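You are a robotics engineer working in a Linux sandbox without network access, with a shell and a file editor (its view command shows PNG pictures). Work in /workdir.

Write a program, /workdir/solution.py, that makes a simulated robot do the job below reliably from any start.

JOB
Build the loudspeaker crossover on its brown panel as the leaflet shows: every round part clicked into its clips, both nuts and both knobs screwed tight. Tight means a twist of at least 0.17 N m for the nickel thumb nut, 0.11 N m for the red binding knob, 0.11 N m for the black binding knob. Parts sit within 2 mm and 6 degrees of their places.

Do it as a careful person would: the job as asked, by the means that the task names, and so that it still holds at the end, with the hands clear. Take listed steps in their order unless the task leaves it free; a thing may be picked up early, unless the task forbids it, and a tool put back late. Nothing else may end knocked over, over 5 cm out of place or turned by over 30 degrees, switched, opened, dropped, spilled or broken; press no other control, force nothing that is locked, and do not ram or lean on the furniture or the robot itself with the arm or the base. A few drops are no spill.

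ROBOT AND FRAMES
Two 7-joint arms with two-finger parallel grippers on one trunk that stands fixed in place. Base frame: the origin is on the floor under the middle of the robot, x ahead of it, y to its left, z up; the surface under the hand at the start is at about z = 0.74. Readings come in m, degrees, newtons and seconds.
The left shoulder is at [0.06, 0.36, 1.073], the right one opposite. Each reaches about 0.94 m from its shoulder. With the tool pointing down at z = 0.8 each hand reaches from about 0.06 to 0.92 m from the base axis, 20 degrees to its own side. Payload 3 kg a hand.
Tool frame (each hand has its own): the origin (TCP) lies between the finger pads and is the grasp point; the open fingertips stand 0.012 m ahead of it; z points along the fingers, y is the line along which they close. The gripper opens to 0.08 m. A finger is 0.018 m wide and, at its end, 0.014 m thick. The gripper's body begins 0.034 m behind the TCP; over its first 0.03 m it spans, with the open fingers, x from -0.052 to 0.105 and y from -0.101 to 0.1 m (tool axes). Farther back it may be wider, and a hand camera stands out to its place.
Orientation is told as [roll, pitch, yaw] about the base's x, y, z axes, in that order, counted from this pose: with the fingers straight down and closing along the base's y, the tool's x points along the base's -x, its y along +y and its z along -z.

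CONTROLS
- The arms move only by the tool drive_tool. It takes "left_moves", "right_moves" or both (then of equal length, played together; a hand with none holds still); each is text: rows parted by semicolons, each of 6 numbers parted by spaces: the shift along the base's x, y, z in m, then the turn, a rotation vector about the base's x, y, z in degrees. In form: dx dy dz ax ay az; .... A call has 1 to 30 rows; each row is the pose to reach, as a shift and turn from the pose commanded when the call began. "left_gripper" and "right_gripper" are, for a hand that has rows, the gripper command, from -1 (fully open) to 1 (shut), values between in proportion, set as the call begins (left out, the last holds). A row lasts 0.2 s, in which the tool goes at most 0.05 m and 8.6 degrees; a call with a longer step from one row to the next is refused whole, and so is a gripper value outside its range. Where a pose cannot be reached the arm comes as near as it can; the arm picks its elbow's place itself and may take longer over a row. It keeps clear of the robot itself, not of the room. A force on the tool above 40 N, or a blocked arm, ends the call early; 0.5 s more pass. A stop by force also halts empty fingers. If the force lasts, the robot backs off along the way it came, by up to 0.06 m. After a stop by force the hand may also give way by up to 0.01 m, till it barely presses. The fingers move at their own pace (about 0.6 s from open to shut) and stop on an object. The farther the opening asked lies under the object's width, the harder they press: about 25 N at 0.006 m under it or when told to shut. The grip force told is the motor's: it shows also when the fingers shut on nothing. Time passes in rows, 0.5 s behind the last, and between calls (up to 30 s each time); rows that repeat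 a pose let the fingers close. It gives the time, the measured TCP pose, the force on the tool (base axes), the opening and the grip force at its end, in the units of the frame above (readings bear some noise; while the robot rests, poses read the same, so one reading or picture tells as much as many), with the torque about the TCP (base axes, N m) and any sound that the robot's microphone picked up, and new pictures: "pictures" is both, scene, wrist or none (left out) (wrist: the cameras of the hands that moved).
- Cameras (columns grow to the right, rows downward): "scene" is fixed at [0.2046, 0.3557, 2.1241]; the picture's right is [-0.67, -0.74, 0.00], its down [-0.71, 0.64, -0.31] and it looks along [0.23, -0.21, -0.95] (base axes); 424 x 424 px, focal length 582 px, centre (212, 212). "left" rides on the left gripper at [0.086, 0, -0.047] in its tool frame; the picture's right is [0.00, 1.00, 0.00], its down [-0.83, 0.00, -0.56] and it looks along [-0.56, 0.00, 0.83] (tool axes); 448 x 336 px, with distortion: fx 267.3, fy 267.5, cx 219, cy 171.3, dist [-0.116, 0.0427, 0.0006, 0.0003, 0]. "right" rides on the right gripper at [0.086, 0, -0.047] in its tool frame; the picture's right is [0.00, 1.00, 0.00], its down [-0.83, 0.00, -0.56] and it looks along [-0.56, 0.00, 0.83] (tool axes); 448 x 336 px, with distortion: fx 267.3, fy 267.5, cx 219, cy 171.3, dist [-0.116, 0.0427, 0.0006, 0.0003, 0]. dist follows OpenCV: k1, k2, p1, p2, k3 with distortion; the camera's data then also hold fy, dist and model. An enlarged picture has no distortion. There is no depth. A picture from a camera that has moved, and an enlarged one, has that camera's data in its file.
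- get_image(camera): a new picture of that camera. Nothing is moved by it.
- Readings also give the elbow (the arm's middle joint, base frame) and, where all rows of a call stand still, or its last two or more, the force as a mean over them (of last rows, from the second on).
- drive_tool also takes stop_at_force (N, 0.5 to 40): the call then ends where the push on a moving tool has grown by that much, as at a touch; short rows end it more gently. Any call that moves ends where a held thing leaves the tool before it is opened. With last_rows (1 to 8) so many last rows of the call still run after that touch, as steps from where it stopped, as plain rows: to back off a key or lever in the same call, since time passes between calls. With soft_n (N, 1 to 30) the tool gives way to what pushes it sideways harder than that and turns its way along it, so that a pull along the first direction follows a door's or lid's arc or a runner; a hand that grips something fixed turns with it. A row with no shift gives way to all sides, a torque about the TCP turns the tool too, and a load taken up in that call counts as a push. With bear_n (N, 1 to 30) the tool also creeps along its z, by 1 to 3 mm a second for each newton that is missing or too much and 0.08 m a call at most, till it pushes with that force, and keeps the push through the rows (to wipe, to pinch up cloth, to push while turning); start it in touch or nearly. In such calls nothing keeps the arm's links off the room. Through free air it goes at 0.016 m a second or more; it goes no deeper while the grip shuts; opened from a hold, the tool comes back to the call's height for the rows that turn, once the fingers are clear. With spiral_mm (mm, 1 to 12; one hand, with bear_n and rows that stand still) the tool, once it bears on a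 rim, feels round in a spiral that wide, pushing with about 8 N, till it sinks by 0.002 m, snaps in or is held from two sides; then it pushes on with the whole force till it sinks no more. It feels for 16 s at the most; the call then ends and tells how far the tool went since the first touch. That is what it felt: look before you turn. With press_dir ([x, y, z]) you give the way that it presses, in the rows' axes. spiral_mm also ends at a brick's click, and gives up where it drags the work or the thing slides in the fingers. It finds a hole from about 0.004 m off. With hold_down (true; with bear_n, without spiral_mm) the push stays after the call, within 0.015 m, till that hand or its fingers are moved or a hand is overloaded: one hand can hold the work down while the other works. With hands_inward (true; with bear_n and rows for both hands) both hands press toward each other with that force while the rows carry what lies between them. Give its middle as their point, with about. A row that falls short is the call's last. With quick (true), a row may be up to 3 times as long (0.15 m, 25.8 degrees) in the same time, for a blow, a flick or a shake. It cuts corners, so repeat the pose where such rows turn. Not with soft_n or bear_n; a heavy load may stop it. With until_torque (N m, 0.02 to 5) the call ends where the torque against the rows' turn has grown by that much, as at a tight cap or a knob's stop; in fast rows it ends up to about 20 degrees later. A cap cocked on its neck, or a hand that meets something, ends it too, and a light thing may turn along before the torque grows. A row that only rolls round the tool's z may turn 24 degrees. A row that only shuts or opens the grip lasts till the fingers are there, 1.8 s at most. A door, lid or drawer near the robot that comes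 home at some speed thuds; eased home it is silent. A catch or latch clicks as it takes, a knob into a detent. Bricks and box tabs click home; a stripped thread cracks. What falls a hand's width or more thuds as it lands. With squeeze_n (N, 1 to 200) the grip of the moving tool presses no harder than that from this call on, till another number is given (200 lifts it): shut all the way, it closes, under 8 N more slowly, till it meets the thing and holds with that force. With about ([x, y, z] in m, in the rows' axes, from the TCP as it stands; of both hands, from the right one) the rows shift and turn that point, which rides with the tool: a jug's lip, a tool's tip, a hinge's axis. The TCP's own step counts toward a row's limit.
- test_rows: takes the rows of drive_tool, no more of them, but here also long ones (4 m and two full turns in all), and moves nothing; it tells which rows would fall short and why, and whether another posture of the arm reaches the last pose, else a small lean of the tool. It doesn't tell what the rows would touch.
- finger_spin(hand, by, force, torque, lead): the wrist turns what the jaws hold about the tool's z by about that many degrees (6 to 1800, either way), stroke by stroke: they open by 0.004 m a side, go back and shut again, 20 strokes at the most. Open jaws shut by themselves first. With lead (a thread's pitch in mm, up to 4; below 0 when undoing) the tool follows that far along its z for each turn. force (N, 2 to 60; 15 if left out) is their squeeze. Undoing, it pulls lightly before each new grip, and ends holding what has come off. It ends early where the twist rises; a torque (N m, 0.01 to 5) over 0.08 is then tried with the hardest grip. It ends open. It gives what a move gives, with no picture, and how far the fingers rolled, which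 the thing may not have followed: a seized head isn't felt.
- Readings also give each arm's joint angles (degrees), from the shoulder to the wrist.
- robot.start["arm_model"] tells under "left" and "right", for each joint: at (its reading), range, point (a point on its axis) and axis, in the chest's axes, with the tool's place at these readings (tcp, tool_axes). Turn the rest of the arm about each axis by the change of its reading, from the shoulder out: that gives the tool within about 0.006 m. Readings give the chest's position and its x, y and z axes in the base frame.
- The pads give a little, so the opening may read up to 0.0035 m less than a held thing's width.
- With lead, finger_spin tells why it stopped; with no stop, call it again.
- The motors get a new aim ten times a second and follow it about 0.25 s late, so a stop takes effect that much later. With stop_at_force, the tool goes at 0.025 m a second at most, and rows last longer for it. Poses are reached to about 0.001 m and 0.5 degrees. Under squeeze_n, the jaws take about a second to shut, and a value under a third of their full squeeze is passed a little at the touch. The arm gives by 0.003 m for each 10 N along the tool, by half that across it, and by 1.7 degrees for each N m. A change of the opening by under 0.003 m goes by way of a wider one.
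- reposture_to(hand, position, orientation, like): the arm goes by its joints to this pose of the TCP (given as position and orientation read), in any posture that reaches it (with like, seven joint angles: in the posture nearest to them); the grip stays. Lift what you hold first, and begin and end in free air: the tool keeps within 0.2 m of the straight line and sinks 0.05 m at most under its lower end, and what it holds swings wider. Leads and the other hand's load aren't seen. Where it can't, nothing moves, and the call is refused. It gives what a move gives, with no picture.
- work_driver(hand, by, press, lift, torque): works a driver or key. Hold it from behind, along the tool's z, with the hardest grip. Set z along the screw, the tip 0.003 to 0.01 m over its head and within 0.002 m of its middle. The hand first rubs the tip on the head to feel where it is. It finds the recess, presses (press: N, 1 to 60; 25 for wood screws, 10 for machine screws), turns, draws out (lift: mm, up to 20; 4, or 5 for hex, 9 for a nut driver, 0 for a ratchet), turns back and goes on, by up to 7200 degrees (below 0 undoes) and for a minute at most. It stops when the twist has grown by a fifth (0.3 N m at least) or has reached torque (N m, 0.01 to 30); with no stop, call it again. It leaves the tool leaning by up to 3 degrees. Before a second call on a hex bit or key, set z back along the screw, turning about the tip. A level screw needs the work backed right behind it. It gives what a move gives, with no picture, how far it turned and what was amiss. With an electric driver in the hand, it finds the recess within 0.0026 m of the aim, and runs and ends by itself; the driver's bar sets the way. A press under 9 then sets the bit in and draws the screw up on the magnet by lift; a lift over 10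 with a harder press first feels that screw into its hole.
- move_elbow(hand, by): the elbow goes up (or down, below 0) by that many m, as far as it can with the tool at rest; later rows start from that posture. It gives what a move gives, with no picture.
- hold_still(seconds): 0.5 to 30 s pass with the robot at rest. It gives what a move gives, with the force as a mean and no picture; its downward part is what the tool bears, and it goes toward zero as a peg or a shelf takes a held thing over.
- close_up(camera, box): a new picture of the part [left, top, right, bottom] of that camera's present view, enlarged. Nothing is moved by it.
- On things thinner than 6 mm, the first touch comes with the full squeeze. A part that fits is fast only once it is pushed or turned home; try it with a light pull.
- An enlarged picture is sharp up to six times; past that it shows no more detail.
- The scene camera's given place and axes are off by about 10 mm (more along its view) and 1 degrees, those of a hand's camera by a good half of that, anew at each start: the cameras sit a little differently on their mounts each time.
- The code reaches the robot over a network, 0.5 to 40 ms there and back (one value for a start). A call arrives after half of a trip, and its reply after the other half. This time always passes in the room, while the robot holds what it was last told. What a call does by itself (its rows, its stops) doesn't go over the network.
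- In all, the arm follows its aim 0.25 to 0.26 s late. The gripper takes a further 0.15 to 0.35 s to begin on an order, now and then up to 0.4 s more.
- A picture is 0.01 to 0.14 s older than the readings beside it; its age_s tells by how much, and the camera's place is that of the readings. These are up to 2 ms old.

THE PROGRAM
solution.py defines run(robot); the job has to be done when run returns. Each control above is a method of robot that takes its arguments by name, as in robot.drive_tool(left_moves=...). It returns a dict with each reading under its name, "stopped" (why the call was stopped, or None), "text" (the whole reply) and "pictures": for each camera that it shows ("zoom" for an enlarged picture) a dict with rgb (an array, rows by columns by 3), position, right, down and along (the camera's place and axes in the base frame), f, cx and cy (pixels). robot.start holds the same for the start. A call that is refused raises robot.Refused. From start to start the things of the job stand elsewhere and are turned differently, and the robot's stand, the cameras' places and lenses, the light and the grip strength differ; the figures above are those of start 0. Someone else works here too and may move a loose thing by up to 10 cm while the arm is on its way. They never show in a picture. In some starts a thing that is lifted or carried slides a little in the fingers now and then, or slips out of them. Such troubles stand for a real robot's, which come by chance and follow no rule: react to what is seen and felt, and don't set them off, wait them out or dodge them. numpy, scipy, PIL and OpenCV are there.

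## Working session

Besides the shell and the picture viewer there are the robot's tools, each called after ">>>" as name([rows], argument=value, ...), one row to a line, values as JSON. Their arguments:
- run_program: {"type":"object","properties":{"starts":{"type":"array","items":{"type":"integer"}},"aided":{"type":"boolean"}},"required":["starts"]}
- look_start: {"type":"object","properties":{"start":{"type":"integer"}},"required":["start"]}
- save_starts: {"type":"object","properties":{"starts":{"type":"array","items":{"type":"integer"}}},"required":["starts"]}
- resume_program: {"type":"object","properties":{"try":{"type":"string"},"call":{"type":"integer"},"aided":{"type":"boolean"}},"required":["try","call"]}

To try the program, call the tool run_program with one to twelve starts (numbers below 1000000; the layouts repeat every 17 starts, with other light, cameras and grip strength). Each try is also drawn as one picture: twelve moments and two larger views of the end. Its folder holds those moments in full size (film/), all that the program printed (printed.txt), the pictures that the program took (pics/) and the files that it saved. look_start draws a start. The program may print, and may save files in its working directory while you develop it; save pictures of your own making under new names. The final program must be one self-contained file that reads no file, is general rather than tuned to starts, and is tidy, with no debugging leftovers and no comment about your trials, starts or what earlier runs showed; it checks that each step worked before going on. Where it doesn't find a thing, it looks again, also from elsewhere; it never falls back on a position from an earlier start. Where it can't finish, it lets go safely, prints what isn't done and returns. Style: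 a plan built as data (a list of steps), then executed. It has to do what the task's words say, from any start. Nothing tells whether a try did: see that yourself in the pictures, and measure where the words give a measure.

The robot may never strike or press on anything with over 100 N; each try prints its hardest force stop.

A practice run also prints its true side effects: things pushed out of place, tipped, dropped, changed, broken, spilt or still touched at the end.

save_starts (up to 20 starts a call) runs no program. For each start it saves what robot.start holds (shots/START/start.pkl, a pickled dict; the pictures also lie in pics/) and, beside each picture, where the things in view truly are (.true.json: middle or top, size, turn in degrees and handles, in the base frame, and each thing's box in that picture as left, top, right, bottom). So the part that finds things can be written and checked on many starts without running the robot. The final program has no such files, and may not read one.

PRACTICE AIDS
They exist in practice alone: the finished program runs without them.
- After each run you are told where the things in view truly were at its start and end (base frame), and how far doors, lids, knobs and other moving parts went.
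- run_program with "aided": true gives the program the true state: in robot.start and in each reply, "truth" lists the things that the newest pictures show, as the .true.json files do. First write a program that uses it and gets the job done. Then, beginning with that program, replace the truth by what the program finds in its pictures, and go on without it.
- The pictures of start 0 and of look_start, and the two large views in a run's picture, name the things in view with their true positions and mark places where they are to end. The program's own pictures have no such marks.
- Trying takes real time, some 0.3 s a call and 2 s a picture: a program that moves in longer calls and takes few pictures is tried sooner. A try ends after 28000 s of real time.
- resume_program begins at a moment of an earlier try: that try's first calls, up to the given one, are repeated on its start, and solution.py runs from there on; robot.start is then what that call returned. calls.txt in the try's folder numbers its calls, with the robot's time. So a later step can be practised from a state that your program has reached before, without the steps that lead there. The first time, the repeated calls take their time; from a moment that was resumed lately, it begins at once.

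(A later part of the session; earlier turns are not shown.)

```bash
cd /workdir && grep -v -e stroke -e ' track ' -e 'stopped in row.*as much as was asked' runs/023_start34/log.txt | cut -c1-190 | sed -n 1,175p
```

```text
4/4 spot 0.85 [ 0.5505  0.043   0.754  -0.0349]
53/25 calibrated left [560.   39.8 754.    0.8  -2.2   5.9  -1.3  -3.5   1.8 -10.3] 2417 0.95 [-0.6  0.4  0.2] [ 85.9  -0.1 -47.5]
153/76 calibrated right [560.   39.8 754.   -1.    1.2  -4.4  -2.9   4.5   0.9  -3.9] 2436 0.96 [ 1.  -0.3 -0.1] [ 85.9   0.2 -47.5]
202/119 tray 8553 [0.036 0.246] 0
202/119 found 17 of 17 []
202/119 STEP white speaker fuse (-64, -86)
202/119 grasp left cost 33.0 [0.5504 0.2833 0.7712] [-19.  -8.   0.] -68.0 held [16. -0.  7.]
210/161 look white speaker fuse 0.81 moved [0.1 0.5 0.1] [-0.37  0.93  0.01] TRUE err [-0.3  0.5  0.3] tilt 23
215/169 down False [-0.9 -0.8  1.3] [ 0.3 -0.3 -0.3]
219/173 hold 0.78 [17.1  0.2  6.9] skew -20.4 was [16.6  0.   7.1] w 0.0123 TRUE err [0.  0.2 0.8] tilt 18
219/173 rest 2.0 [ 0.3996 -0.1538  0.7594] [-20.  -0.   0.] -90.0
224/181 hold 0.77 [17.1  0.2  6.9] skew -20.5 was [17.1  0.2  6.9] w 0.0123 TRUE err [0.  0.6 0.6] tilt 18
228/188 grasp left cost 2.2 [ 0.3992 -0.1392  0.7541] [ 0. -0.  0.] -91.0 held [0. 0. 7.]
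234/195 look white speaker fuse 0.84 moved [-0.3 -0.3  0.6] [0.   1.   0.02] TRUE err [-0.1  0.5  0.7] tilt 17
238/201 down False [ 0.9  0.6 -0. ] [-0.2  0.3  0.3]
242/206 hold 0.76 [-1.3  0.1  7.5] skew -1.0 was [-0.9 -0.   7.2] w 0.0128 TRUE err [0.1 0.2 0.5] tilt 23
248/209 TROUBLE the white speaker fuse has slipped in the fingers
269/226 search white speaker fuse [ 0.4958 -0.0461  0.74  ] (array([ 0.4843, -0.0367,  0.7612]), array([ 0.7553, -0.6554,  0.0031]), 0.6048902702331543)
269/226 grasp left cost 15.8 [ 0.4889 -0.0314  0.7682] [-0. -0.  0.] -131.0 held [-7. -0.  7.]
275/238 look white speaker fuse 0.7 moved [ 0.3 -0.2  0.1] [ 0.76 -0.65  0.03] TRUE err [0.7 0.1 0.3] tilt 45
279/245 down False [-0.7  0.7 -0.2] [-0.2  0.3  0.7]
283/249 hold 0.73 [-6.4 -0.1  7.5] skew 0.0 was [-6.3 -0.   7.3] w 0.0454 TRUE err [ 0.4  0.1 -0. ] tilt 45
283/249 rest 1.6 [0.3935 0.1298 0.7544] [ 0. -0.  0.] -0.0
288/257 hold 0.82 [-6.4 -0.1  7.6] skew 0.0 was [-6.4 -0.1  7.5] w 0.0454 TRUE err [ 0.  -0.2  0.6] tilt 46
292/264 grasp left cost 2.4 [0.3997 0.1305 0.754 ] [ 0. -0.  0.] -90.0 held [0. 0. 7.]
299/272 look white speaker fuse 0.83 moved [ 0.5 -0.1 -0. ] [-0.    1.    0.01] TRUE err [ 0.2 -0.6  0. ] tilt 45
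304/278 down False [-0.5  0.4 -0.4] [-0.1 -0.5 -0.4]
308/283 hold 0.79 [1.  0.1 7.1] skew -0.7 was [ 0.6 -0.   7.3] w 0.013 TRUE err [0.3 0.4 0.7] tilt 46
315/287 hold 0.79 [0.9 0.1 7. ] skew -0.9 was [1.  0.1 7.1] w 0.013 TRUE err [0.1 0.4 0.4] tilt 45
318/291 hold 0.74 [1.  0.2 7.1] skew -0.9 was [0.9 0.1 7. ] w 0.013 TRUE err [ 0.6 -0.1 -0.1] tilt 45
327/304    drive_tool ['heard: snap'] snap
335/316 clip [-0.1 -0.2 -5.1] [-1.15  1.81 27.99] ['snap']
344/326 look white speaker fuse 0.81 moved [-0.  -0.3  0.1] [-0.    1.    0.02] TRUE err [0.1 0.3 0.1] tilt 46
348/326 inspect [ 0.1 -0.6  0.1] 1.0 ['snap']
348/326 STEP green power resistor (-27, -86)
348/326 grasp left cost 2.5 [0.6257 0.3972 0.7542] [ 0. -0.  0.] -120.0 held [0. 0. 7.]
356/337 look green power resistor 0.75 moved [-0.2 -0.2 -0.6] [ 0.5   0.86 -0.  ] TRUE err [ 0.4 -0.  -0.4] tilt 23
361/344 down False [-0.1 -0.1  0.3] [-0.5 -1.2  0.4]
365/348 hold 0.75 [0.9 0.2 7.4] skew -0.6 was [0.2 0.  7.9] w 0.0128 TRUE err [0.6 0.4 0.3] tilt 23
373/354 hold 0.7 [0.7 0.3 7.2] skew -0.8 was [0.9 0.2 7.4] w 0.0128 TRUE err [ 0.1 -0.3  0.2] tilt 23
376/358 hold 0.7 [1.  0.4 7. ] skew -0.8 was [0.7 0.3 7.2] w 0.0128 TRUE err [0.2 0.5 0.8] tilt 23
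386/373    drive_tool ['heard: snap'] snap
392/382 clip [ 0.   0.1 -5.1] [-0.65  0.95 27.87] ['snap']
401/392 look green power resistor 0.73 moved [-0.2 -0.1 -0.1] [-0.    1.    0.01] TRUE err [ 0.1  0.4 -0.1] tilt 23
405/392 inspect [ 0.  -0.2 -0.1] 0.4 ['snap']
405/392 STEP green power resistor (10, -86)
405/392 grasp left cost 2.8 [0.5751 0.4107 0.7546] [-0.  0.  0.] -132.0 held [ 0. -0.  8.]
413/402 look green power resistor 0.77 moved [0.2 0.  0.3] [0.67 0.74 0.01] TRUE err [ 0.2 -0.3 -0.1] tilt 0
417/408 down False [-0.7 -0.2  0.4] [ 0.7 -0.7  0. ]
421/412 hold 0.76 [0.7 0.2 7.6] skew -0.3 was [0.7 0.  7.7] w 0.0125 TRUE err [ 0.4 -0.2  0.5] tilt 0
429/418 hold 0.71 [1.2 0.3 8. ] skew -0.4 was [0.7 0.2 7.6] w 0.0125 TRUE err [-0.4  0.1  0.1] tilt 0
433/423 hold 0.72 [1.  0.3 7.9] skew -0.5 was [1.2 0.3 8. ] w 0.0125 TRUE err [0.7 0.2 0.1] tilt 0
442/436    drive_tool ['heard: snap'] snap
448/445 clip [-0.2 -0.4 -0.5] [-2.09  2.11 29.53] ['snap']
457/456 look green power resistor 0.76 moved [-0.1 -0.8 -0.2] [-0.  1.  0.] TRUE err [-0.1  0.1 -0.2] tilt 1
461/456 inspect [ 0.1 -0.7 -0.2] 0.3 ['snap']
461/456 STEP blue film capacitor (-58, 0)
461/456 grasp left cost 2.3 [0.7519 0.3865 0.7549] [-0.  0.  0.] -126.0 held [-0. -0.  7.]
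469/466 look blue film capacitor 0.78 moved [-0.4 -0.3 -0.6] [0.59 0.81 0.  ] TRUE err [-0.5 -0.9 -0.8] tilt 0
474/474 down False [-0.2  0.2  0.6] [ 0.3  0.8 -0.6]
478/478 hold 0.76 [0.9 0.5 5.3] skew -0.7 was [ 0.  -0.   6.6] w 0.0147 TRUE err [-0.2 -0.2  0.4] tilt 5
486/484 hold 0.75 [0.7 0.1 5.5] skew -0.9 was [0.9 0.5 5.3] w 0.0147 TRUE err [-0.1  0.3  0.6] tilt 5
490/489 hold 0.72 [1.1 0.  5.3] skew -0.8 was [0.7 0.1 5.5] w 0.0147 TRUE err [-0.2  0.   0.4] tilt 5
498/501    drive_tool ['heard: snap'] snap
506/513 clip [-0.  -0.5 -3. ] [ 1.01  0.95 28.13] ['snap']
515/523 look blue film capacitor 0.73 moved [-0.2  0.   1.2] [-0.01  1.    0.02] TRUE err [-0.3  0.8  1.2] tilt 8
519/523 inspect [0.1 0.  1.2] 1.2 ['snap']
519/523 STEP red tweeter capacitor (-10, 0)
519/523 grasp left cost 16.5 [0.7436 0.2538 0.7595] [-7. -8.  0.] -131.0 held [-4.  -0.   9.5]
527/534 look red tweeter capacitor 0.79 moved [-0.   0.1 -0.2] [-0.66 -0.75 -0.01] TRUE err [ 0.1 -0.1 -0. ] tilt 0
530/539 down True [-0.4  0.8 -9.7] [0.  0.5 1.1]
530/539 TROUBLE the fingers met something beside the red tweeter capacitor
531/540 grasp left cost 18.7 [0.7515 0.263  0.7593] [-7. -8.  0.] -131.0 held [-16.    0.    9.5]
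537/546 look red tweeter capacitor 0.79 moved [-0.2 -0.4 -0.4] [-0.66 -0.75 -0.01] TRUE err [-0.  -0.6 -0.5] tilt 0
541/552 down False [ 0.4 -0.5 -0. ] [-0.3  0.3  0.5]
545/557 hold 0.8 [-16.1   0.2   9.1] skew -0.4 was [-16.3   0.    9.8] w 0.0185 TRUE err [0.  0.  0.4] tilt 1
545/557 rest 1.6 [ 0.3991 -0.1239  0.7589] [-0. -0.  0.] -90.0
550/565 hold 0.79 [-16.1   0.2   9.2] skew -0.5 was [-16.1   0.2   9.1] w 0.0185 TRUE err [-0.2  0.5  0.1] tilt 10
554/572 grasp left cost 1.5 [ 0.3974 -0.14    0.754 ] [-0. -0.  0.] -90.0 held [ 0.  -0.   3.7]
560/578 look red tweeter capacitor 0.82 moved [-1.7 -0.1 -0.4] [-0.   -1.   -0.01] TRUE err [-0.3 -0.1 -0.2] tilt 0
565/585 down False [ 0.6  0.3 -0.1] [0.1 1.  0. ]
569/590 hold 0.83 [-0.1 -0.1  4.4] skew -0.1 was [-0.7 -0.   4.4] w 0.0187 TRUE err [ 0.1 -0.1  0.5] tilt 0
577/594 hold 0.82 [-0.2  0.3  4.3] skew -0.1 was [-0.1 -0.1  4.4] w 0.0187 TRUE err [0.3 0.2 0.4] tilt 0
580/598 hold 0.79 [-0.3  0.2  4.3] skew -0.0 was [-0.2  0.3  4.3] w 0.0187 TRUE err [0.2 0.1 0.2] tilt 0
592/614    drive_tool ['heard: snap'] snap
598/623 clip [ 0.4 -0.2 -0.9] [-2.37  2.33 29.51] ['snap']
607/632 look red tweeter capacitor 0.75 moved [ 0.4 -0.8 -0. ] [ 0.  1. -0.] TRUE err [ 0.1 -0.1 -0. ] tilt 3
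611/632 inspect [ 0.  -0.8 -0. ] 0.1 ['snap']
611/632 STEP iron-cored coil (-62, 86)
611/632 grasp left cost 1.5 [0.7104 0.1508 0.7547] [ 0. -0.  0.] -118.0 held [0. 0. 3.]
619/641 look iron-cored coil 0.79 moved [-0.2 -0.3 -0.1] [-0.47 -0.88 -0.01] TRUE err [ 0.3 -0.5 -0.4] tilt 0
624/649 down False [-0.2 -0.2 -0.1] [-0.2 -0.2  0. ]
628/653 hold 0.89 [0.9 0.1 2.2] skew -0.2 was [0.4 0.  3. ] w 0.0231 TRUE err [0.4 0.5 0.1] tilt 0
630/656    stop: stopped in row 2 (left hand): the held thing left the tool; the commanded pose is now the measured one
630/656 TROUBLE the left arm was stopped on its way
651/671 search iron-cored coil [0.6905 0.1496 0.74  ] (array([0.7086, 0.1413, 0.7521]), array([ 0.4978,  0.8673, -0.0036]), 0.7117478251457214)
651/671 grasp left cost 2.6 [0.7066 0.1378 0.7551] [-0.  0.  0.] -120.0 held [ 4. -0.  3.]
657/679 look iron-cored coil 0.79 moved [0.  0.  0.1] [0.49 0.87 0.01] TRUE err [0.6 0.3 0.2] tilt 28
663/687 down False [-0.   0.7  0.1] [ 0.   0.1 -0.5]
667/691 hold 0.9 [4.4 0.2 3.2] skew 0.1 was [ 4.  -0.   3.4] w 0.023 TRUE err [ 0.1  0.4 -0.3] tilt 23
675/696 hold 0.9 [4.4 0.5 3.2] skew 0.1 was [4.4 0.2 3.2] w 0.023 TRUE err [0.3 0.3 0.4] tilt 24
678/700 hold 0.89 [4.4 0.1 3.1] skew 0.1 was [4.4 0.5 3.2] w 0.023 TRUE err [0.4 0.  0.5] tilt 24
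689/716    drive_tool ['heard: snap'] snap
695/725 clip [-0.2  0.5  0.1] [-4.42  1.47 29.16] ['snap']
704/735 look iron-cored coil 0.77 moved [-0.1 -0.3  0.1] [ 0.01  1.   -0.  ] TRUE err [ 0.  -0.2  0.1] tilt 24
708/735 inspect [ 0.1 -0.1  0.1] 0.4 ['snap']
708/735 STEP yellow film capacitor (-15, 86)
708/735 grasp left cost 1.8 [0.433  0.2286 0.7559] [-0.  0.  0.] -109.0 held [0. 0. 3.]
715/745 look yellow film capacitor 0.78 moved [ 0.2  0.1 -0.2] [-0.33 -0.94 -0.01] TRUE err [ 0.2 -0.4 -0.2] tilt 0
721/753 down False [ 0.7 -0.9  0.4] [-0.5 -0.8 -0.5]
725/758 hold 0.81 [-0.7  0.1  2.9] skew 0.2 was [-0.8  0.   2.7] w 0.0245 TRUE err [-0.2  0.  -0.7] tilt 0
733/762 hold 0.79 [-0.5  0.1  2.4] skew 0.2 was [-0.7  0.1  2.9] w 0.0245 TRUE err [-0.2  0.2 -0.2] tilt 1
736/766 hold 0.8 [-0.5  0.2  2.4] skew 0.2 was [-0.5  0.1  2.4] w 0.0245 TRUE err [ 0.6 -0.1  0.2] tilt 1
748/782    drive_tool ['heard: snap'] snap
753/789 clip [-0.  -0.4 -0.2] [-3.18  2.54 28.23] ['snap']
763/800 look yellow film capacitor 0.76 moved [ 0.1 -1.  -0.3] [-0.    1.    0.01] TRUE err [ 0.2 -0.2 -0.3] tilt 2
767/800 inspect [-0.1 -1.1 -0.3] 0.4 ['snap']
767/800 STEP black post collar (56, -106)
767/800 grasp right cost 5.6 [ 0.7947 -0.2616  0.7547] [ 1.  2. -0.] 14.0 held [ 0.   0.  10.8]
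775/812 look black post collar 0.05 moved [-0.1 -0.7  1.2] [-0.03  0.02  1.  ] TRUE err [-53.7  17.9   1.1] tilt 0
794/826 search black post collar [ 0.7944 -0.2614  0.7439] (array([ 0.8483, -0.2799,  0.7437]), array([-0.0031, -0.0076, -1.    ]), np.float64(0.8001510500907898))
794/826 TROUBLE the black post collar is not where it was seen
795/830 grasp right cost 32.6 [ 0.8469 -0.2814  0.755 ] [ 7. -7.  0.] 48.0 held [-0.  -0.  11.5]
802/837 look black post collar 0.83 moved [-0.   0.1  0.5] [ 0.01  0.03 -1.  ] TRUE err [0.3 0.2 0.2] tilt 0
809/846 down True [-0.2 -0.5 -0.7] [ 1.  -0.3  0.7]
814/851 hold 0.78 [ 0.2 -0.  12.1] skew -10.3 was [ 0.5 -0.  12.1] w 0.0187 TRUE err [ 0.3 -0.  -0. ] tilt 0
814/851 rest 1.7 [ 0.4011 -0.1107  0.7559] [ 5.  9. -0.] 150.0
819/858 hold 0.74 [-0.4 -0.  12.5] skew -10.1 was [ 0.2 -0.  12.1] w 0.0187 TRUE err [-0.5  0.4 -0.3] tilt 0
823/864 grasp right cost 4.8 [ 0.3993 -0.1099  0.7545] [ 0. -0.  0.] 150.0 held [ 0.   0.  10.8]
829/870 look black post collar 0.76 moved [ 1.2 -0.7  0.8] [ 0.02 -0.01 -1.  ] TRUE err [0.5 0.4 0.4] tilt 0
834/876 down False [ 0.9  0.1 -0.3] [0.1 0.1 0.6]
838/880 hold 0.8 [-2.5 -0.2 11.3] skew 1.5 was [-0.8 -0.  10.4] w 0.0184 TRUE err [-0.9  1.2 -0.7] tilt 1
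846/886 hold 0.86 [-2.5 -0.3 11.1] skew 1.5 was [-2.5 -0.2 11.3] w 0.0184 TRUE err [ 1.7 -0.2 -0.4] tilt 2
849/890 hold 0.83 [-2.3 -0.3 11.3] skew 1.6 was [-2.5 -0.3 11.1] w 0.0184 TRUE err [ 1.1 -0.5 -0.7] tilt 2
865/913 slip [ 1.1 -0.  -0.7] [-1.19 -1.3   7.13]
874/921 look black post collar 0.68 moved [-0.7 -0.3  0.2] [-0.04  0.01  1.  ] TRUE err [ 0.1 -0.7  0.2] tilt 0
878/921 inspect [-0.6 -0.3  0.2] 2.1 []
878/921 STEP red post collar (56, -60)
878/921 grasp right cost 5.8 [ 0.5109 -0.2413  0.766 ] [-0. -0.  0.] 43.0 held [-0.  -0.  10.1]
885/929 look red post collar 0.89 moved [-0.   0.1 -0.1] [-0.03  0.01  1.  ] TRUE err [-0.1 -0.3 -0.1] tilt 0
891/936 down False [ 0.1 -0.4  0.7] [ 0.7 -0.6 -0.8]
895/940 hold 0.77 [-1.  -0.4  9.3] skew 2.6 was [-0.2  0.   9.4] w 0.0191 TRUE err [ 1.   0.3 -0.5] tilt 4
903/945 hold 0.73 [-0.4 -0.4  8.8] skew 0.6 was [-1.  -0.4  9.3] w 0.0192 TRUE err [ 0.6  0.  -0.7] tilt 5
907/950 hold 0.69 [-0.1 -0.4  8.9] skew 0.6 was [-0.4 -0.4  8.8] w 0.0189 TRUE err [ 0.2 -0.3 -0.3] tilt 3
921/970 slip [ 0.1  0.2 -0.4] [-1.09 -1.05  6.43]
930/979 look red post collar 0.73 moved [-0.6 -0.4  0.2] [-0.03 -0.02  1.  ] TRUE err [0.3 0.  0.2] tilt 0
934/979 inspect [-0.7 -0.6  0.2] 2.2 []
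934/979 STEP black binding knob (56, -106)
934/979 grasp right cost 2.1 [ 0.6959 -0.0943  0.7559] [-0. -1.  0.] 57.0 held [0. 0. 7.]
941/988 look black binding knob 0.81 moved [0.3 0.2 0.3] [0.01 0.   1.  ] TRUE err [ 0.3 -0.1  0.2] tilt 0
947/997 down False [-0.1 -0.2  0.2] [ 0.  -0.1  0. ]
951/1001 hold 0.75 [0.4 0.3 6.7] skew -0.9 was [0.  0.  6.9] w 0.017 TRUE err [-0.3  0.5  0.1] tilt 0
961/1010 hold 0.74 [ 0.3 -0.3  6.2] skew -0.9 was [0.4 0.3 6.7] w 0.017 TRUE err [-0.3  0.1  1. ] tilt 1
964/1013 hold 0.72 [0.5 0.1 6.4] skew -0.9 was [ 0.3 -0.3  6.2] w 0.017 
977/1028 start [-0.4 -0.1  6.8] [-0.59  0.46  5.69] TRUE [0.616, -0.066, 0.777] yaw -84.0 tilt 0
1029/1124 tighten 2.0 21 True -0.14 34.5 TRUE [0.616, -0.066, 0.771] yaw -95.0 tilt 0
1032/1129 elbow [0.3039, -0.2902, 1.2817] [10.2, 36.8, 18.2, 108.7, -18.2, 37.3, -198.7] None
1040/1138 look black binding knob 0.74 moved [ 0.2 -0.3  0. ] [ 0.02 -0.01  1.  ] TRUE err [ 0.1 -0.7  0. ] tilt 0
1044/1138 inspect [0.2 0.1 0. ] 1.0 []
1044/1138 STEP red binding knob (56, -60)
1044/1138 grasp right cost 2.5 [ 0.7168 -0.3013  0.7562] [ 1. -0.  0.] 120.0 held [-0. -0.  7.]
1050/1148 look red binding knob 0.66 moved [0.2 0.4 0.3] [-0.01  0.01  1.  ] TRUE err [0.  0.1 0.4] tilt 0
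1055/1156 down False [-0.2  0.  -0.9] [ 0.4  1.  -0.1]
1059/1160 hold 0.65 [ 0.2 -0.3  7.2] skew -0.6 was [-0.2  0.   7.2] w 0.0171 TRUE err [0.1 0.1 0.8] tilt 0
1069/1171 hold 0.67 [0.2 0.  6.9] skew -0.6 was [ 0.2 -0.3  7.2] w 0.0171 TRUE err [-0.3  0.4  0.7] tilt 0
1072/1174 hold 0.65 [ 0.7 -0.2  6.9] skew -0.5 was [0.2 0.  6.9] w 0.0171 TRUE err [0.9 0.3 0.5] tilt 1
1085/1189 start [-0.1 -0.1  6.6] [-0.75 -0.56  4.8 ] TRUE [0.616, -0.021, 0.777] yaw 177.0 tilt 0
1138/1291 tighten 2.0 7 True 0.05 30.8 TRUE [0.616, -0.021, 0.771] yaw 165.0 tilt 0
1141/1295 elbow [0.2941, -0.2451, 1.2711] [23.5, 38.4, 8.5, 103.3, -8.7, 38.8, -189.2] None
1149/1304 look red binding knob 0.71 moved [-0.6 -0.7  0.6] [ 0. -0.  1.] TRUE err [-0.5 -0.3  0.6] tilt 0
1153/1304 inspect [-0.1  0.1  0.6] 0.3 []
1153/1304 STEP large air coil (46, 88)
1153/1304 grasp right cost 6.5 [ 0.6768 -0.1632  0.7704] [-0. -1.  0.] 44.0 held [-0.   0.   5.5]
1160/1315 look large air coil 0.86 moved [ 0.3  0.1 -0.2] [-0.02 -0.01  1.  ] TRUE err [ 0.2 -0.2 -0.3] tilt 0
1165/1324 down False [-0.6  0.9 -0.1] [ 0.3  0.3 -0.1]
```

```bash
cd /workdir && grep -v -e stroke -e ' track ' -e 'stopped in row.*as much as was asked' runs/023_start34/log.txt | cut -c1-190 | sed -n '176,300p' | grep -v '^  '
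```

```text
1169/1328 hold 0.7 [ 0.5 -0.1  5. ] skew 2.7 was [ 0.4 -0.   5.4] w 0.055 TRUE err [-0.1 -0.2 -0.1] tilt 0
1176/1334 TROUBLE the large air coil has slipped in the fingers
1177/1336    stop: stopped in row 1 (right hand): the held thing left the tool; the commanded pose is now the measured one
1177/1336 rest 1.6 [ 0.3997 -0.1396  0.7578] [-1.  2.  0.] 30.0
1179/1340 TROUBLE the large air coil has slipped in the fingers
1200/1356 search large air coil [ 0.4005 -0.1412  0.74  ] []
1301/1445 tray 8780 [0.038 0.248] 0
1301/1445 found 6 of 6 [('large air', 0.59)]
1301/1445 grasp left cost 19.6 [0.6175 0.0988 0.7865] [-28. -11.   0.] -69.0 held [ 0.  -0.   5.5]
1307/1482 look large air coil 0.65 moved [-0.   0.1  0.6] [-0.36  0.93  0.02] TRUE err [0.5 0.3 0.3] tilt 90
1314/1496 down False [-0.1  0.1 -0.2] [ 0.8 -0.3  0. ]
1318/1500 hold 0.56 [0.5 0.4 5.4] skew 60.1 was [ 0.2 -0.   5.7] w 0.0554 TRUE err [-0.2  0.8 -0.1] tilt 90
1318/1500 rest 6.3 [ 0.3989 -0.1145  0.7606] [50.  0. -0.] -90.0
1323/1507 hold 0.8 [0.3 0.1 5.9] skew 59.4 was [0.5 0.4 5.4] w 0.0554 TRUE err [ 0.6  0.  -0.3] tilt 170
1327/1514 grasp left cost 1.3 [ 0.3993 -0.1101  0.759 ] [ 0. -0.  0.] -90.0 held [0.  0.  5.5]
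1334/1522 look large air coil 0.84 moved [ 0.  -1.9 -0.5] [-0.01  0.03  1.  ] TRUE err [0.3 0.  0. ] tilt 180
1340/1531 down False [0.1 0.8 0.9] [ 0.3 -0.1 -0.7]
1344/1535 hold 0.69 [0.6 0.1 4.5] skew 1.5 was [-0.1 -0.   4.7] w 0.0552 TRUE err [-0.4 -0.1 -0.3] tilt 180
1352/1540 hold 0.79 [0.6 0.1 4.8] skew 1.8 was [0.6 0.1 4.5] w 0.0552 TRUE err [ 0.3  0.7 -0.4] tilt 179
1355/1544 hold 0.79 [0.4 0.2 4.9] skew 1.8 was [0.6 0.1 4.8] w 0.0552 TRUE err [0.1 0.2 0.2] tilt 178
1382/1582 slip [0.4 0.4 0.6] [-2.17 -0.44  4.79]
1391/1592 look large air coil 0.85 moved [0.4 0.5 0.5] [-0.02  0.03  1.  ] TRUE err [-0.2  0.2  0.5] tilt 180
1395/1592 inspect [0.2 0.4 0.5] 1.7 []
1395/1592 STEP small air coil (50, 8)
1395/1592 grasp right cost 1.9 [ 0.4299 -0.2162  0.755 ] [-0. -1.  0.] -2.0 held [ 0.  -0.   5.5]
1402/1603 look small air coil 0.91 moved [0.5 0.  0.1] [-0.04 -0.01  1.  ] TRUE err [ 0.5 -0.2 -0.4] tilt 0
1408/1612 down False [0.6 0.8 0.7] [-0.4  0.5 -0.3]
1412/1616 hold 0.69 [-0.2 -0.3  4.6] skew -0.9 was [-0.6 -0.   4.9] w 0.0419 TRUE err [ 0.5 -0.  -0. ] tilt 0
1420/1622 hold 0.72 [ 0.2 -0.2  4.3] skew 3.0 was [-0.2 -0.3  4.6] w 0.0418 TRUE err [ 0.1 -0.3  0.6] tilt 1
1423/1626 hold 0.73 [ 0.2 -0.3  4. ] skew 3.6 was [ 0.2 -0.2  4.3] w 0.0418 TRUE err [-0.6 -0.8  0.6] tilt 3
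1433/1638    drive_tool ['right hand out of reach, approached as far as the arm can: row 2 (row 2: joint 1, 2 at its end (1 is at the shoulder); short by 0.004 m and 0.0 degrees)'] None
1442/1651    drive_tool ['right hand out of reach, approached as far as the arm can: row 2 (row 2: joint 1, 2 at its end (1 is at the shoulder); short by 0.003 m and 0.0 degrees)'] None
1447/1658    drive_tool ['right hand out of reach, approached as far as the arm can: row 1 (row 1: joint 1, 2 at its end (1 is at the shoulder); short by 0.003 m and 0.0 degrees)'] None
1452/1665    drive_tool ['right hand out of reach, approached as far as the arm can: row 1 (row 1: joint 1, 2 at its end (1 is at the shoulder); short by 0.003 m and 0.0 degrees)'] None
1457/1672    drive_tool ['right hand out of reach, approached as far as the arm can: row 2 (row 2: joint 1, 2 at its end (1 is at the shoulder); short by 0.004 m and 0.0 degrees)'] None
1462/1679    drive_tool ['right hand out of reach, approached as far as the arm can: row 1 (row 1: joint 1, 2 at its end (1 is at the shoulder); short by 0.003 m and 0.0 degrees)'] None
1463/1680 slip [-0.3 -0.6  1.3] [0.79 4.31 6.3 ]
1472/1690 look small air coil 0.91 moved [ 0.2 -0.5  0.2] [-0.01 -0.    1.  ] TRUE err [0.1 0.1 0.2] tilt 0
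1476/1690 inspect [ 0.  -0.3  0.2] 0.5 []
1476/1690 STEP clamp disc (46, 88)
1476/1690 grasp right cost 4.6 [ 0.6067 -0.1631  0.7708] [-1. -1.  0.] 46.0 held [-0.  -0.   8.5]
1483/1699 look clamp disc 0.9 moved [ 0.1 -0.1  0.2] [ 0.02  0.   -1.  ] TRUE err [-0.  -0.3  0.4] tilt 0
1489/1706 down False [-0.1 -0.4 -0.3] [ 0.   0.3 -0.9]
1493/1710 hold 0.66 [-0.4 -0.4  9.7] skew 0.9 was [0.2 0.  9.3] w 0.0301 TRUE err [ 0.4  0.4 -0.7] tilt 0
1495/1715    drive_tool ['right hand out of reach, approached as far as the arm can: row 7 (row 7: joint 1, 2 at its end (1 is at the shoulder); short by 0.036 m and 1.0 degrees)'] None
1501/1716 hold 0.75 [-0.9 -0.6  9.7] skew 0.7 was [-0.4 -0.4  9.7] w 0.0301 TRUE err [ 1.4 -0.1 -1. ] tilt 1
1502/1718    drive_tool ['right hand out of reach, approached as far as the arm can: row 1 (row 1: joint 1 at its end (1 is at the shoulder); short by 0.009 m and 0.0 degrees)'] None
1503/1719    drive_tool ['right hand out of reach, approached as far as the arm can: row 1 (row 1: joint 1 at its end (1 is at the shoulder); short by 0.01 m and 0.0 degrees)'] None
1504/1720    drive_tool ['right hand out of reach, approached as far as the arm can: row 1 (row 1: joint 1 at its end (1 is at the shoulder); short by 0.01 m and 0.0 degrees)'] None
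1505/1721    drive_tool ['right hand out of reach, approached as far as the arm can: row 1 (row 1: joint 1 at its end (1 is at the shoulder); short by 0.009 m and 0.0 degrees)'] None
1506/1722    drive_tool ['right hand out of reach, approached as far as the arm can: row 1 (row 1: joint 1 at its end (1 is at the shoulder); short by 0.009 m and 0.0 degrees)'] None
1506/1722 TROUBLE the right arm falls short of its aim
1507/1723 rest 1.6 [ 0.3978 -0.1401  0.7522] [-0.  1.  0.] 30.0
1510/1728 hold 0.67 [-0.7 -0.2  9.5] skew 1.0 was [-0.9 -0.6  9.7] w 0.0301 TRUE err [ 0.7  0.2 -0.7] tilt 1
1514/1734 grasp right cost 4.1 [ 0.6068 -0.2511  0.7707] [ 0. -1.  0.] 2.0 held [0.  0.  8.5]
1520/1742 look clamp disc 0.9 moved [-0.3 -0.1  0.6] [ 0.01 -0.02 -1.  ] TRUE err [-0.4 -0.2  0.8] tilt 0
1525/1749 down False [-0.1  0.   0.4] [ 0.1  0.3 -0.5]
1529/1753 hold 0.8 [-0.4 -0.3  8.5] skew 0.5 was [ 0.2 -0.   8.1] w 0.0313 TRUE err [-0.1 -0.2 -0.2] tilt 1
1531/1757    drive_tool ['right hand out of reach, approached as far as the arm can: row 9 (row 9: joint 1 at its end (1 is at the shoulder); short by 0.033 m and 0.0 degrees)'] None
1537/1758 hold 0.77 [-1.  -0.6  9.9] skew 1.7 was [-0.4 -0.3  8.5] w 0.0302 TRUE err [ 0.5 -0.4 -0.4] tilt 1
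1538/1760    drive_tool ['right hand out of reach, approached as far as the arm can: row 1 (row 1: joint 1 at its end (1 is at the shoulder); short by 0.009 m and 0.0 degrees)'] None
1539/1761    drive_tool ['right hand out of reach, approached as far as the arm can: row 1 (row 1: joint 1 at its end (1 is at the shoulder); short by 0.009 m and 0.0 degrees)'] None
1540/1762    drive_tool ['right hand out of reach, approached as far as the arm can: row 1 (row 1: joint 1 at its end (1 is at the shoulder); short by 0.009 m and 0.0 degrees)'] None
1541/1763    drive_tool ['right hand out of reach, approached as far as the arm can: row 1 (row 1: joint 1 at its end (1 is at the shoulder); short by 0.009 m and 0.0 degrees)'] None
1542/1764    drive_tool ['right hand out of reach, approached as far as the arm can: row 1 (row 1: joint 1 at its end (1 is at the shoulder); short by 0.01 m and 0.0 degrees)'] None
1542/1764 TROUBLE the right arm falls short of its aim
1543/1766 rest 1.6 [ 0.3984 -0.0502  0.7527] [-1.  1.  0.] 30.0
1546/1770 hold 0.64 [-1.2 -0.5 10.1] skew 1.6 was [-1.  -0.6  9.9] w 0.0302 TRUE err [ 0.5 -0.3 -0.7] tilt 1
1550/1778 grasp right cost 8.2 [ 0.4013 -0.0487  0.7539] [ 0. -0.  0.] 30.0 held [ 0.   0.  11.5]
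1556/1784 look clamp disc 0.93 moved [-1.1 -0.3 -0.1] [ 0.03  0.01 -1.  ] TRUE err [ 0.2 -0.1  0.3] tilt 0
1559/1789 down False [-0.1 -0.2  0. ] [ 0.4 -0.3  0.1]
1563/1793 hold 0.63 [-1.4 -0.3 10.4] skew 1.2 was [ 0.1  0.  11.6] w 0.0301 TRUE err [ 0.8  0.8 -0.9] tilt 1
1565/1797    drive_tool ['right hand out of reach, approached as far as the arm can: row 6 (row 6: joint 1 at its end (1 is at the shoulder); short by 0.035 m and 0.0 degrees)'] None
1571/1798 hold 0.7 [-1.8 -0.4 10.7] skew 1.3 was [-1.4 -0.3 10.4] w 0.0301 TRUE err [ 1.1  0.8 -1. ] tilt 1
1572/1801    drive_tool ['right hand out of reach, approached as far as the arm can: row 1 (row 1: joint 1 at its end (1 is at the shoulder); short by 0.008 m and 0.0 degrees)'] None
1573/1802    drive_tool ['right hand out of reach, approached as far as the arm can: row 1 (row 1: joint 1 at its end (1 is at the shoulder); short by 0.01 m and 0.0 degrees)'] None
1574/1803    drive_tool ['right hand out of reach, approached as far as the arm can: row 1 (row 1: joint 1 at its end (1 is at the shoulder); short by 0.009 m and 0.0 degrees)'] None
1575/1804    drive_tool ['right hand out of reach, approached as far as the arm can: row 1 (row 1: joint 1 at its end (1 is at the shoulder); short by 0.009 m and 0.0 degrees)'] None
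1576/1805    drive_tool ['right hand out of reach, approached as far as the arm can: row 1 (row 1: joint 1 at its end (1 is at the shoulder); short by 0.009 m and 0.0 degrees)'] None
1576/1805 TROUBLE the right arm falls short of its aim
1577/1806 rest 1.6 [ 0.3978 -0.0508  0.7535] [-1.  1.  0.] 30.0
1580/1811 hold 0.7 [-1.9 -0.2 10.8] skew 1.3 was [-1.8 -0.4 10.7] w 0.0301 TRUE err [ 1.   0.6 -0.8] tilt 2
1585/1819 grasp right cost 7.5 [ 0.3999 -0.139   0.7538] [ 0. -0.  0.] 30.0 held [ 0.  0. 11.]
1591/1826 look clamp disc 0.89 moved [-0.5 -0.5 -0.7] [ 0.03 -0.   -1.  ] TRUE err [ 0.3 -0.4  0.1] tilt 0
1596/1834 down False [ 0.6 -0.1 -0.1] [ 0.3 -0.6 -0.2]
1600/1838 hold 0.68 [-1.  -0.2 10.3] skew -0.1 was [-0.5 -0.  10.5] w 0.0305 TRUE err [0.4 0.4 0.1] tilt 0
1602/1842    drive_tool ['right hand out of reach, approached as far as the arm can: row 8 (row 8: joint 1 at its end (1 is at the shoulder); short by 0.03 m and 0.0 degrees)'] None
1608/1844 hold 0.71 [-1.5 -0.3 11.1] skew 1.1 was [-1.  -0.2 10.3] w 0.0305 TRUE err [ 0.6  0.5 -1.1] tilt 0
1609/1849    drive_tool ['right hand out of reach, approached as far as the arm can: row 1 (row 1: joint 1 at its end (1 is at the shoulder); short by 0.009 m and 0.0 degrees)'] None
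1610/1850    drive_tool ['right hand out of reach, approached as far as the arm can: row 1 (row 1: joint 1 at its end (1 is at the shoulder); short by 0.01 m and 0.0 degrees)'] None
1611/1851    drive_tool ['right hand out of reach, approached as far as the arm can: row 1 (row 1: joint 1 at its end (1 is at the shoulder); short by 0.01 m and 0.0 degrees)'] None
1612/1852    drive_tool ['right hand out of reach, approached as far as the arm can: row 1 (row 1: joint 1 at its end (1 is at the shoulder); short by 0.01 m and 0.0 degrees)'] None
1613/1853    drive_tool ['right hand out of reach, approached as far as the arm can: row 1 (row 1: joint 1 at its end (1 is at the shoulder); short by 0.009 m and 0.0 degrees)'] None
1613/1853 TROUBLE the right arm falls short of its aim
1614/1855 rest 1.6 [ 0.3973 -0.1406  0.7536] [-1.  1.  0.] 30.0
1617/1859 hold 0.69 [-1.1 -0.  10.4] skew -0.2 was [-1.5 -0.3 11.1] w 0.0305 TRUE err [ 0.4  0.4 -0.4] tilt 1
1721/1943 tray 8837 [0.038 0.248] 0
1721/1943 found 4 of 4 []
1721/1943 grasp left cost 8.1 [ 0.3989 -0.0512  0.7543] [-0. -0.  0.] -176.0 held [ 0.   0.  11.5]
1727/1968 look clamp disc 0.87 moved [0.3 0.3 0.2] [-0.02 -0.02 -1.  ] TRUE err [0.4 0.  0.9] tilt 0
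1731/1974 down False [-0.1 -0.9  0. ] [-0.4 -0.4  0.8]
1735/1978 hold 0.79 [-0.7 -0.  11.2] skew -0.1 was [ 0.   0.  11.1] w 0.0303 TRUE err [ 0.1  0.1 -0.6] tilt 1
1737/1982    stop: stopped in row 8 (left hand): the held thing left the tool; the commanded pose is now the measured one
1737/1982 TROUBLE the left arm was stopped on its way
1738/1984 rest 1.6 [0.4007 0.2199 0.7539] [ 0. -0.  0.] -0.0
1739/1989 TROUBLE the clamp disc has slipped in the fingers
1742/1996    drive_tool ['left hand out of reach, approached as far as the arm can: row 4 (row 4: joint 2, 4 at its end (1 is at the shoulder); short by 0.028 m and 0.0 degrees)'] None
1760/2008 search clamp disc [0.4016 0.2181 0.74  ] (array([0.4437, 0.0055, 0.7428]), array([ 0.0058, -0.0001, -1.    ]), 0.7922660708427429)
1760/2008 grasp left cost 6.8 [0.4436 0.0055 0.7538] [-0. -0.  0.] 179.0 held [-0.  0. 11.]
1766/2019 look clamp disc 0.75 moved [ 0.1 -0.4 -0.1] [-0.03 -0.03 -1.  ] TRUE err [-0.2  0.1  0.7] tilt 0
1770/2025 down False [-0.7  0.2  1.3] [ 0.8 -0.3 -0.2]
1774/2029 hold 0.8 [0.5 0.1 9.9] skew -0.3 was [ 0.7 -0.  10.3] w 0.0308 TRUE err [-0.2 -0.3  0.3] tilt 1
1783/2038 hold 0.74 [ 0.1  0.2 10.6] skew 1.0 was [0.5 0.1 9.9] w 0.0308 TRUE err [ 0.2  0.1 -0.7] tilt 1
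1786/2042 hold 0.72 [-0.   0.5 10.6] skew 1.1 was [ 0.1  0.2 10.6] w 0.0308 TRUE err [ 0.8  0.  -0.4] tilt 1
1800/2062 slip [ 0.4  0.1 -0.4] [-1.41  0.26  7.68]
1809/2071 look clamp disc 0.87 moved [-0.6 -0.5  0.6] [-0.02  0.01  1.  ] TRUE err [-0.2  0.1  1.1] tilt 0
1813/2071 inspect [-0.7 -0.5  0.6] 1.3 []
1813/2071 STEP clamp disc (50, 8)
1813/2071 grasp left cost 8.2 [ 0.3988 -0.1405  0.754 ] [ 0. -0.  0.] -107.0 held [-0.  -0.  11.5]
1819/2080 look clamp disc 0.84 moved [0.4 0.4 0.7] [-0.02 -0.02 -1.  ] TRUE err [0.2 0.  1.3] tilt 0
1824/2087 down False [ 0.4  0.5 -0.2] [ 0.3  0.  -0.4]
1828/2091 hold 0.79 [-1.2  0.3 12. ] skew 1.2 was [-0.3 -0.  11.2] w 0.0304 TRUE err [-0.3 -0.4 -0.5] tilt 1
1836/2097 hold 0.78 [-1.4  0.5 12.1] skew 1.3 was [-1.2  0.3 12. ] w 0.0304 TRUE err [ 1.   0.1 -0.6] tilt 1
1839/2102 hold 0.69 [-1.6  0.  12.3] skew 1.6 was [-1.4  0.5 12.1] w 0.0304 TRUE err [ 0.8 -0.3 -1.3] tilt 1
1855/2124 slip [ 1.  -0.4 -0.7] [-1.92 -0.44  7.36]
```

```bash
cd /workdir && tail -45 runs/023_start34/log.txt | grep -v '^  '| cut -c1-200 | head -32; grep -E '^(1165|1170|1171|1172|1176|1177|1178|1409|1413|1414|1433|1489|1494|1495|1502) ' runs/023_start34/moves.txt | cut -c1-330
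```

```text
1971/2260    drive_tool ['left hand out of reach, approached as far as the arm can: row 1 (row 1: joint 7 at its end (1 is at the shoulder); short by 0.004 m and 6.0 degrees)'] None
1972/2261    drive_tool ['left hand out of reach, approached as far as the arm can: row 1 (row 1: joint 7 at its end (1 is at the shoulder); short by 0.003 m and 6.0 degrees)'] None
1973/2262    drive_tool ['left hand out of reach, approached as far as the arm can: row 1 (row 1: joint 7 at its end (1 is at the shoulder); short by 0.004 m and 6.0 degrees)'] None
1973/2262 TROUBLE the left arm falls short of its aim
1974/2264 rest 1.6 [0.3998 0.2193 0.7581] [ 0. -0.  0.] -0.0
1978/2270 hold 0.89 [-1.  -0.  10.3] skew 0.0 was [-1.1  0.3 10.6] w 0.0227 TRUE err [ 0.9 -0.2 -0.4] tilt 0
1980/2275    stop: stopped in row 7 (left hand): the force on the tool changed by as much as was asked; the commanded pose now lies on the row's line, as far along as th
1982/2278 grasp left cost 1.1 [0.3993 0.2196 0.756 ] [ 0. -0.  0.] -0.0 held [0.  0.  8.6]
1988/2284 look nickel thumb nut 0.92 moved [-0.8  0.1  0.5] [0.02 0.   1.  ] TRUE err [-0.5 -0.3  0.9] tilt 0
1993/2291 down False [ 0.   0.2 -0.2] [-0.8 -0.4  0.9]
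1997/2295 hold 0.89 [-0.5  0.2  8.9] skew 0.1 was [-0.  -0.   8.8] w 0.0228 TRUE err [ 0.   0.1 -0.2] tilt 1
2004/2300 track 95 [0.3 0.  0.  0.1] 
2006/2303 TIME LIMIT
2006/2303 Traceback (most recent call last):
SystemError: time limit

1165 1323.7 r 5 [ 0.      0.0004 -0.008   0.      0.      0.    ] {'stop_at_force': 5} -> [0.6771, -0.1621, 0.7703] [0.0, 0.2, 40.1] [0.3, 0.3, -0.1] -0.01 0.0704 0.1 [41.4, 47.0, -25.1, 101.3, 29.7, 38.6, -40.5] [0.2938, -0.2016, 1.2367] None []
1170 1329.7 r 1 [ 0.      0.      0.0389  0.      0.     -0.    ] {} -> [0.6763, -0.1622, 0.8229] [0.0, 0.2, 40.1] [0.3, 0.7, -2.5] 0.01 0.055 27.4 [43.2, 40.8, -27.4, 103.4, 26.3, 42.5, -38.5] [0.274, -0.208, 1.2641] None []
1171 1332.3 r 8 [ -0.0694   0.2893   0.0201  -1.4312   2.0401 -10.0984] {} -> [0.6072, 0.1256, 0.8399] [0.0, 2.7, 30.1] [-1.4, -0.6, -0.3] 0.01 0.0486 0.1 [59.8, 53.6, -25.8, 75.5, 24.9, 59.1, -0.7] [0.2423, -0.1211, 1.2012] None []
1177 1336.1 r 5 [0.   0.   0.02 0.   0.   0.  ] {'stop_at_force': 6} -> [0.6074, 0.1253, 0.8396] [0.0, 2.7, 30.0] [-0.2, 0.8, -0.3] -0.01 0.0 5.9 [59.7, 53.6, -25.7, 75.4, 24.8, 59.2, -0.6] [0.2426, -0.1218, 1.2004] stopped in row 1 (right hand): the held thing left the tool; the comma []
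1178 1338.8 r 9 [-0.2077 -0.2649 -0.0188  0.0056 -0.0097 -0.    ] {} -> [0.3972, -0.1383, 0.8204] [0.1, 2.5, 30.0] [0.4, 1.2, -0.2] 0.01 0.0 6.2 [71.3, 11.2, -34.2, 153.1, 18.8, 21.2, -10.3] [0.1458, -0.2527, 1.3729] None []
1409 1613.2 r 1 [0. 0. 0. 0. 0. 0.] {'squeeze_n': 30, 'right_gripper': 1.0} -> [0.4299, -0.2157, 0.7545] [-0.4, 0.1, 0.1] [-0.1, 0.6, 0.3] -0.01 0.0419 27.1 [139.7, -36.4, -132.4, 145.9, -74.8, 27.4, 74.1] [0.2771, -0.4644, 1.2937] None []
1413 1617.2 r 2 [0.     0.     0.0449 0.     0.     0.    ] {} -> [0.4314, -0.2153, 0.813] [-0.2, 0.3, 0.1] [0.9, 0.2, -1.1] -0.03 0.0418 27.1 [126.5, -28.2, -116.3, 150.7, -59.2, 29.7, 62.8] [0.2267, -0.4621, 1.3309] None []
1414 1620.3 r 8 [ 0.1786  0.2624  0.0206  0.2011 -1.2117 -0.0989] {} -> [0.608, 0.047, 0.8339] [0.2, -1.0, 0.2] [0.1, 0.5, -0.2] 0.01 0.0418 27.1 [163.8, -78.8, -103.8, 90.9, -79.6, 75.8, 71.9] [0.3839, -0.3721, 1.1162] None []
1433 1637.9 r 4 [-0.      0.0009 -0.0023 -0.     -0.      0.    ] {} -> [0.6105, 0.0457, 0.8004] [0.0, 3.7, -0.1] [0.2, -0.1, -0.8] 0.05 0.0418 27.3 [163.8, -97.9, -90.7, 85.8, -94.3, 90.0, 69.8] [0.3828, -0.3681, 1.0307] None ['right hand out of reach, approached as far as the arm can: row 2 (row 2: joint 1, 2 at its end (1 is 
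1489 1706.3 r 1 [ 0.0008 -0.0005 -0.0012  0.      0.      0.    ] {'stop_at_force': 5} -> [0.6073, -0.1635, 0.7712] [0.1, -0.1, 40.0] [0.0, 0.3, -0.9] 0.02 0.0457 0.2 [132.8, -83.4, -105.4, 112.2, -89.6, 73.2, 24.1] [0.3326, -0.5371, 1.0879] None []
1494 1711.8 r 1 [0.     0.     0.0326 0.     0.     0.    ] {} -> [0.6064, -0.1623, 0.8147] [0.1, -0.2, 40.0] [0.0, -0.1, 0.6] 0.0 0.0301 26.7 [131.6, -80.4, -101.4, 113.8, -85.6, 75.6, 23.9] [0.3282, -0.5441, 1.1118] None []
1495 1714.6 r 8 [-0.0002  0.2889  0.0225 -0.7152  0.8469 -9.9991] {} -> [0.6066, 0.0529, 0.8328] [0.1, 0.9, 32.4] [-0.1, 0.1, -0.3] -0.03 0.0301 26.5 [163.7, -96.3, -88.4, 88.3, -95.7, 92.0, 39.5] [0.3852, -0.3692, 1.041] None ['right hand out of reach, approached as far as the arm can: row 7 (row 7: joint 1, 2 at its end (1 is 
1502 1718.2 r 8 [-0.0009  0.0735 -0.0205  0.     -0.     -2.3986] {} -> [0.6068, 0.054, 0.8324] [0.1, 0.9, 32.4] [0.2, 0.0, -0.2] -0.05 0.0301 27.0 [163.9, -95.4, -89.3, 88.0, -94.7, 91.1, 39.5] [0.3863, -0.3693, 1.0465] None ['right hand out of reach, approached as far as the arm can: row 1 (row 1: joint 1 at its end (1 is at t
```

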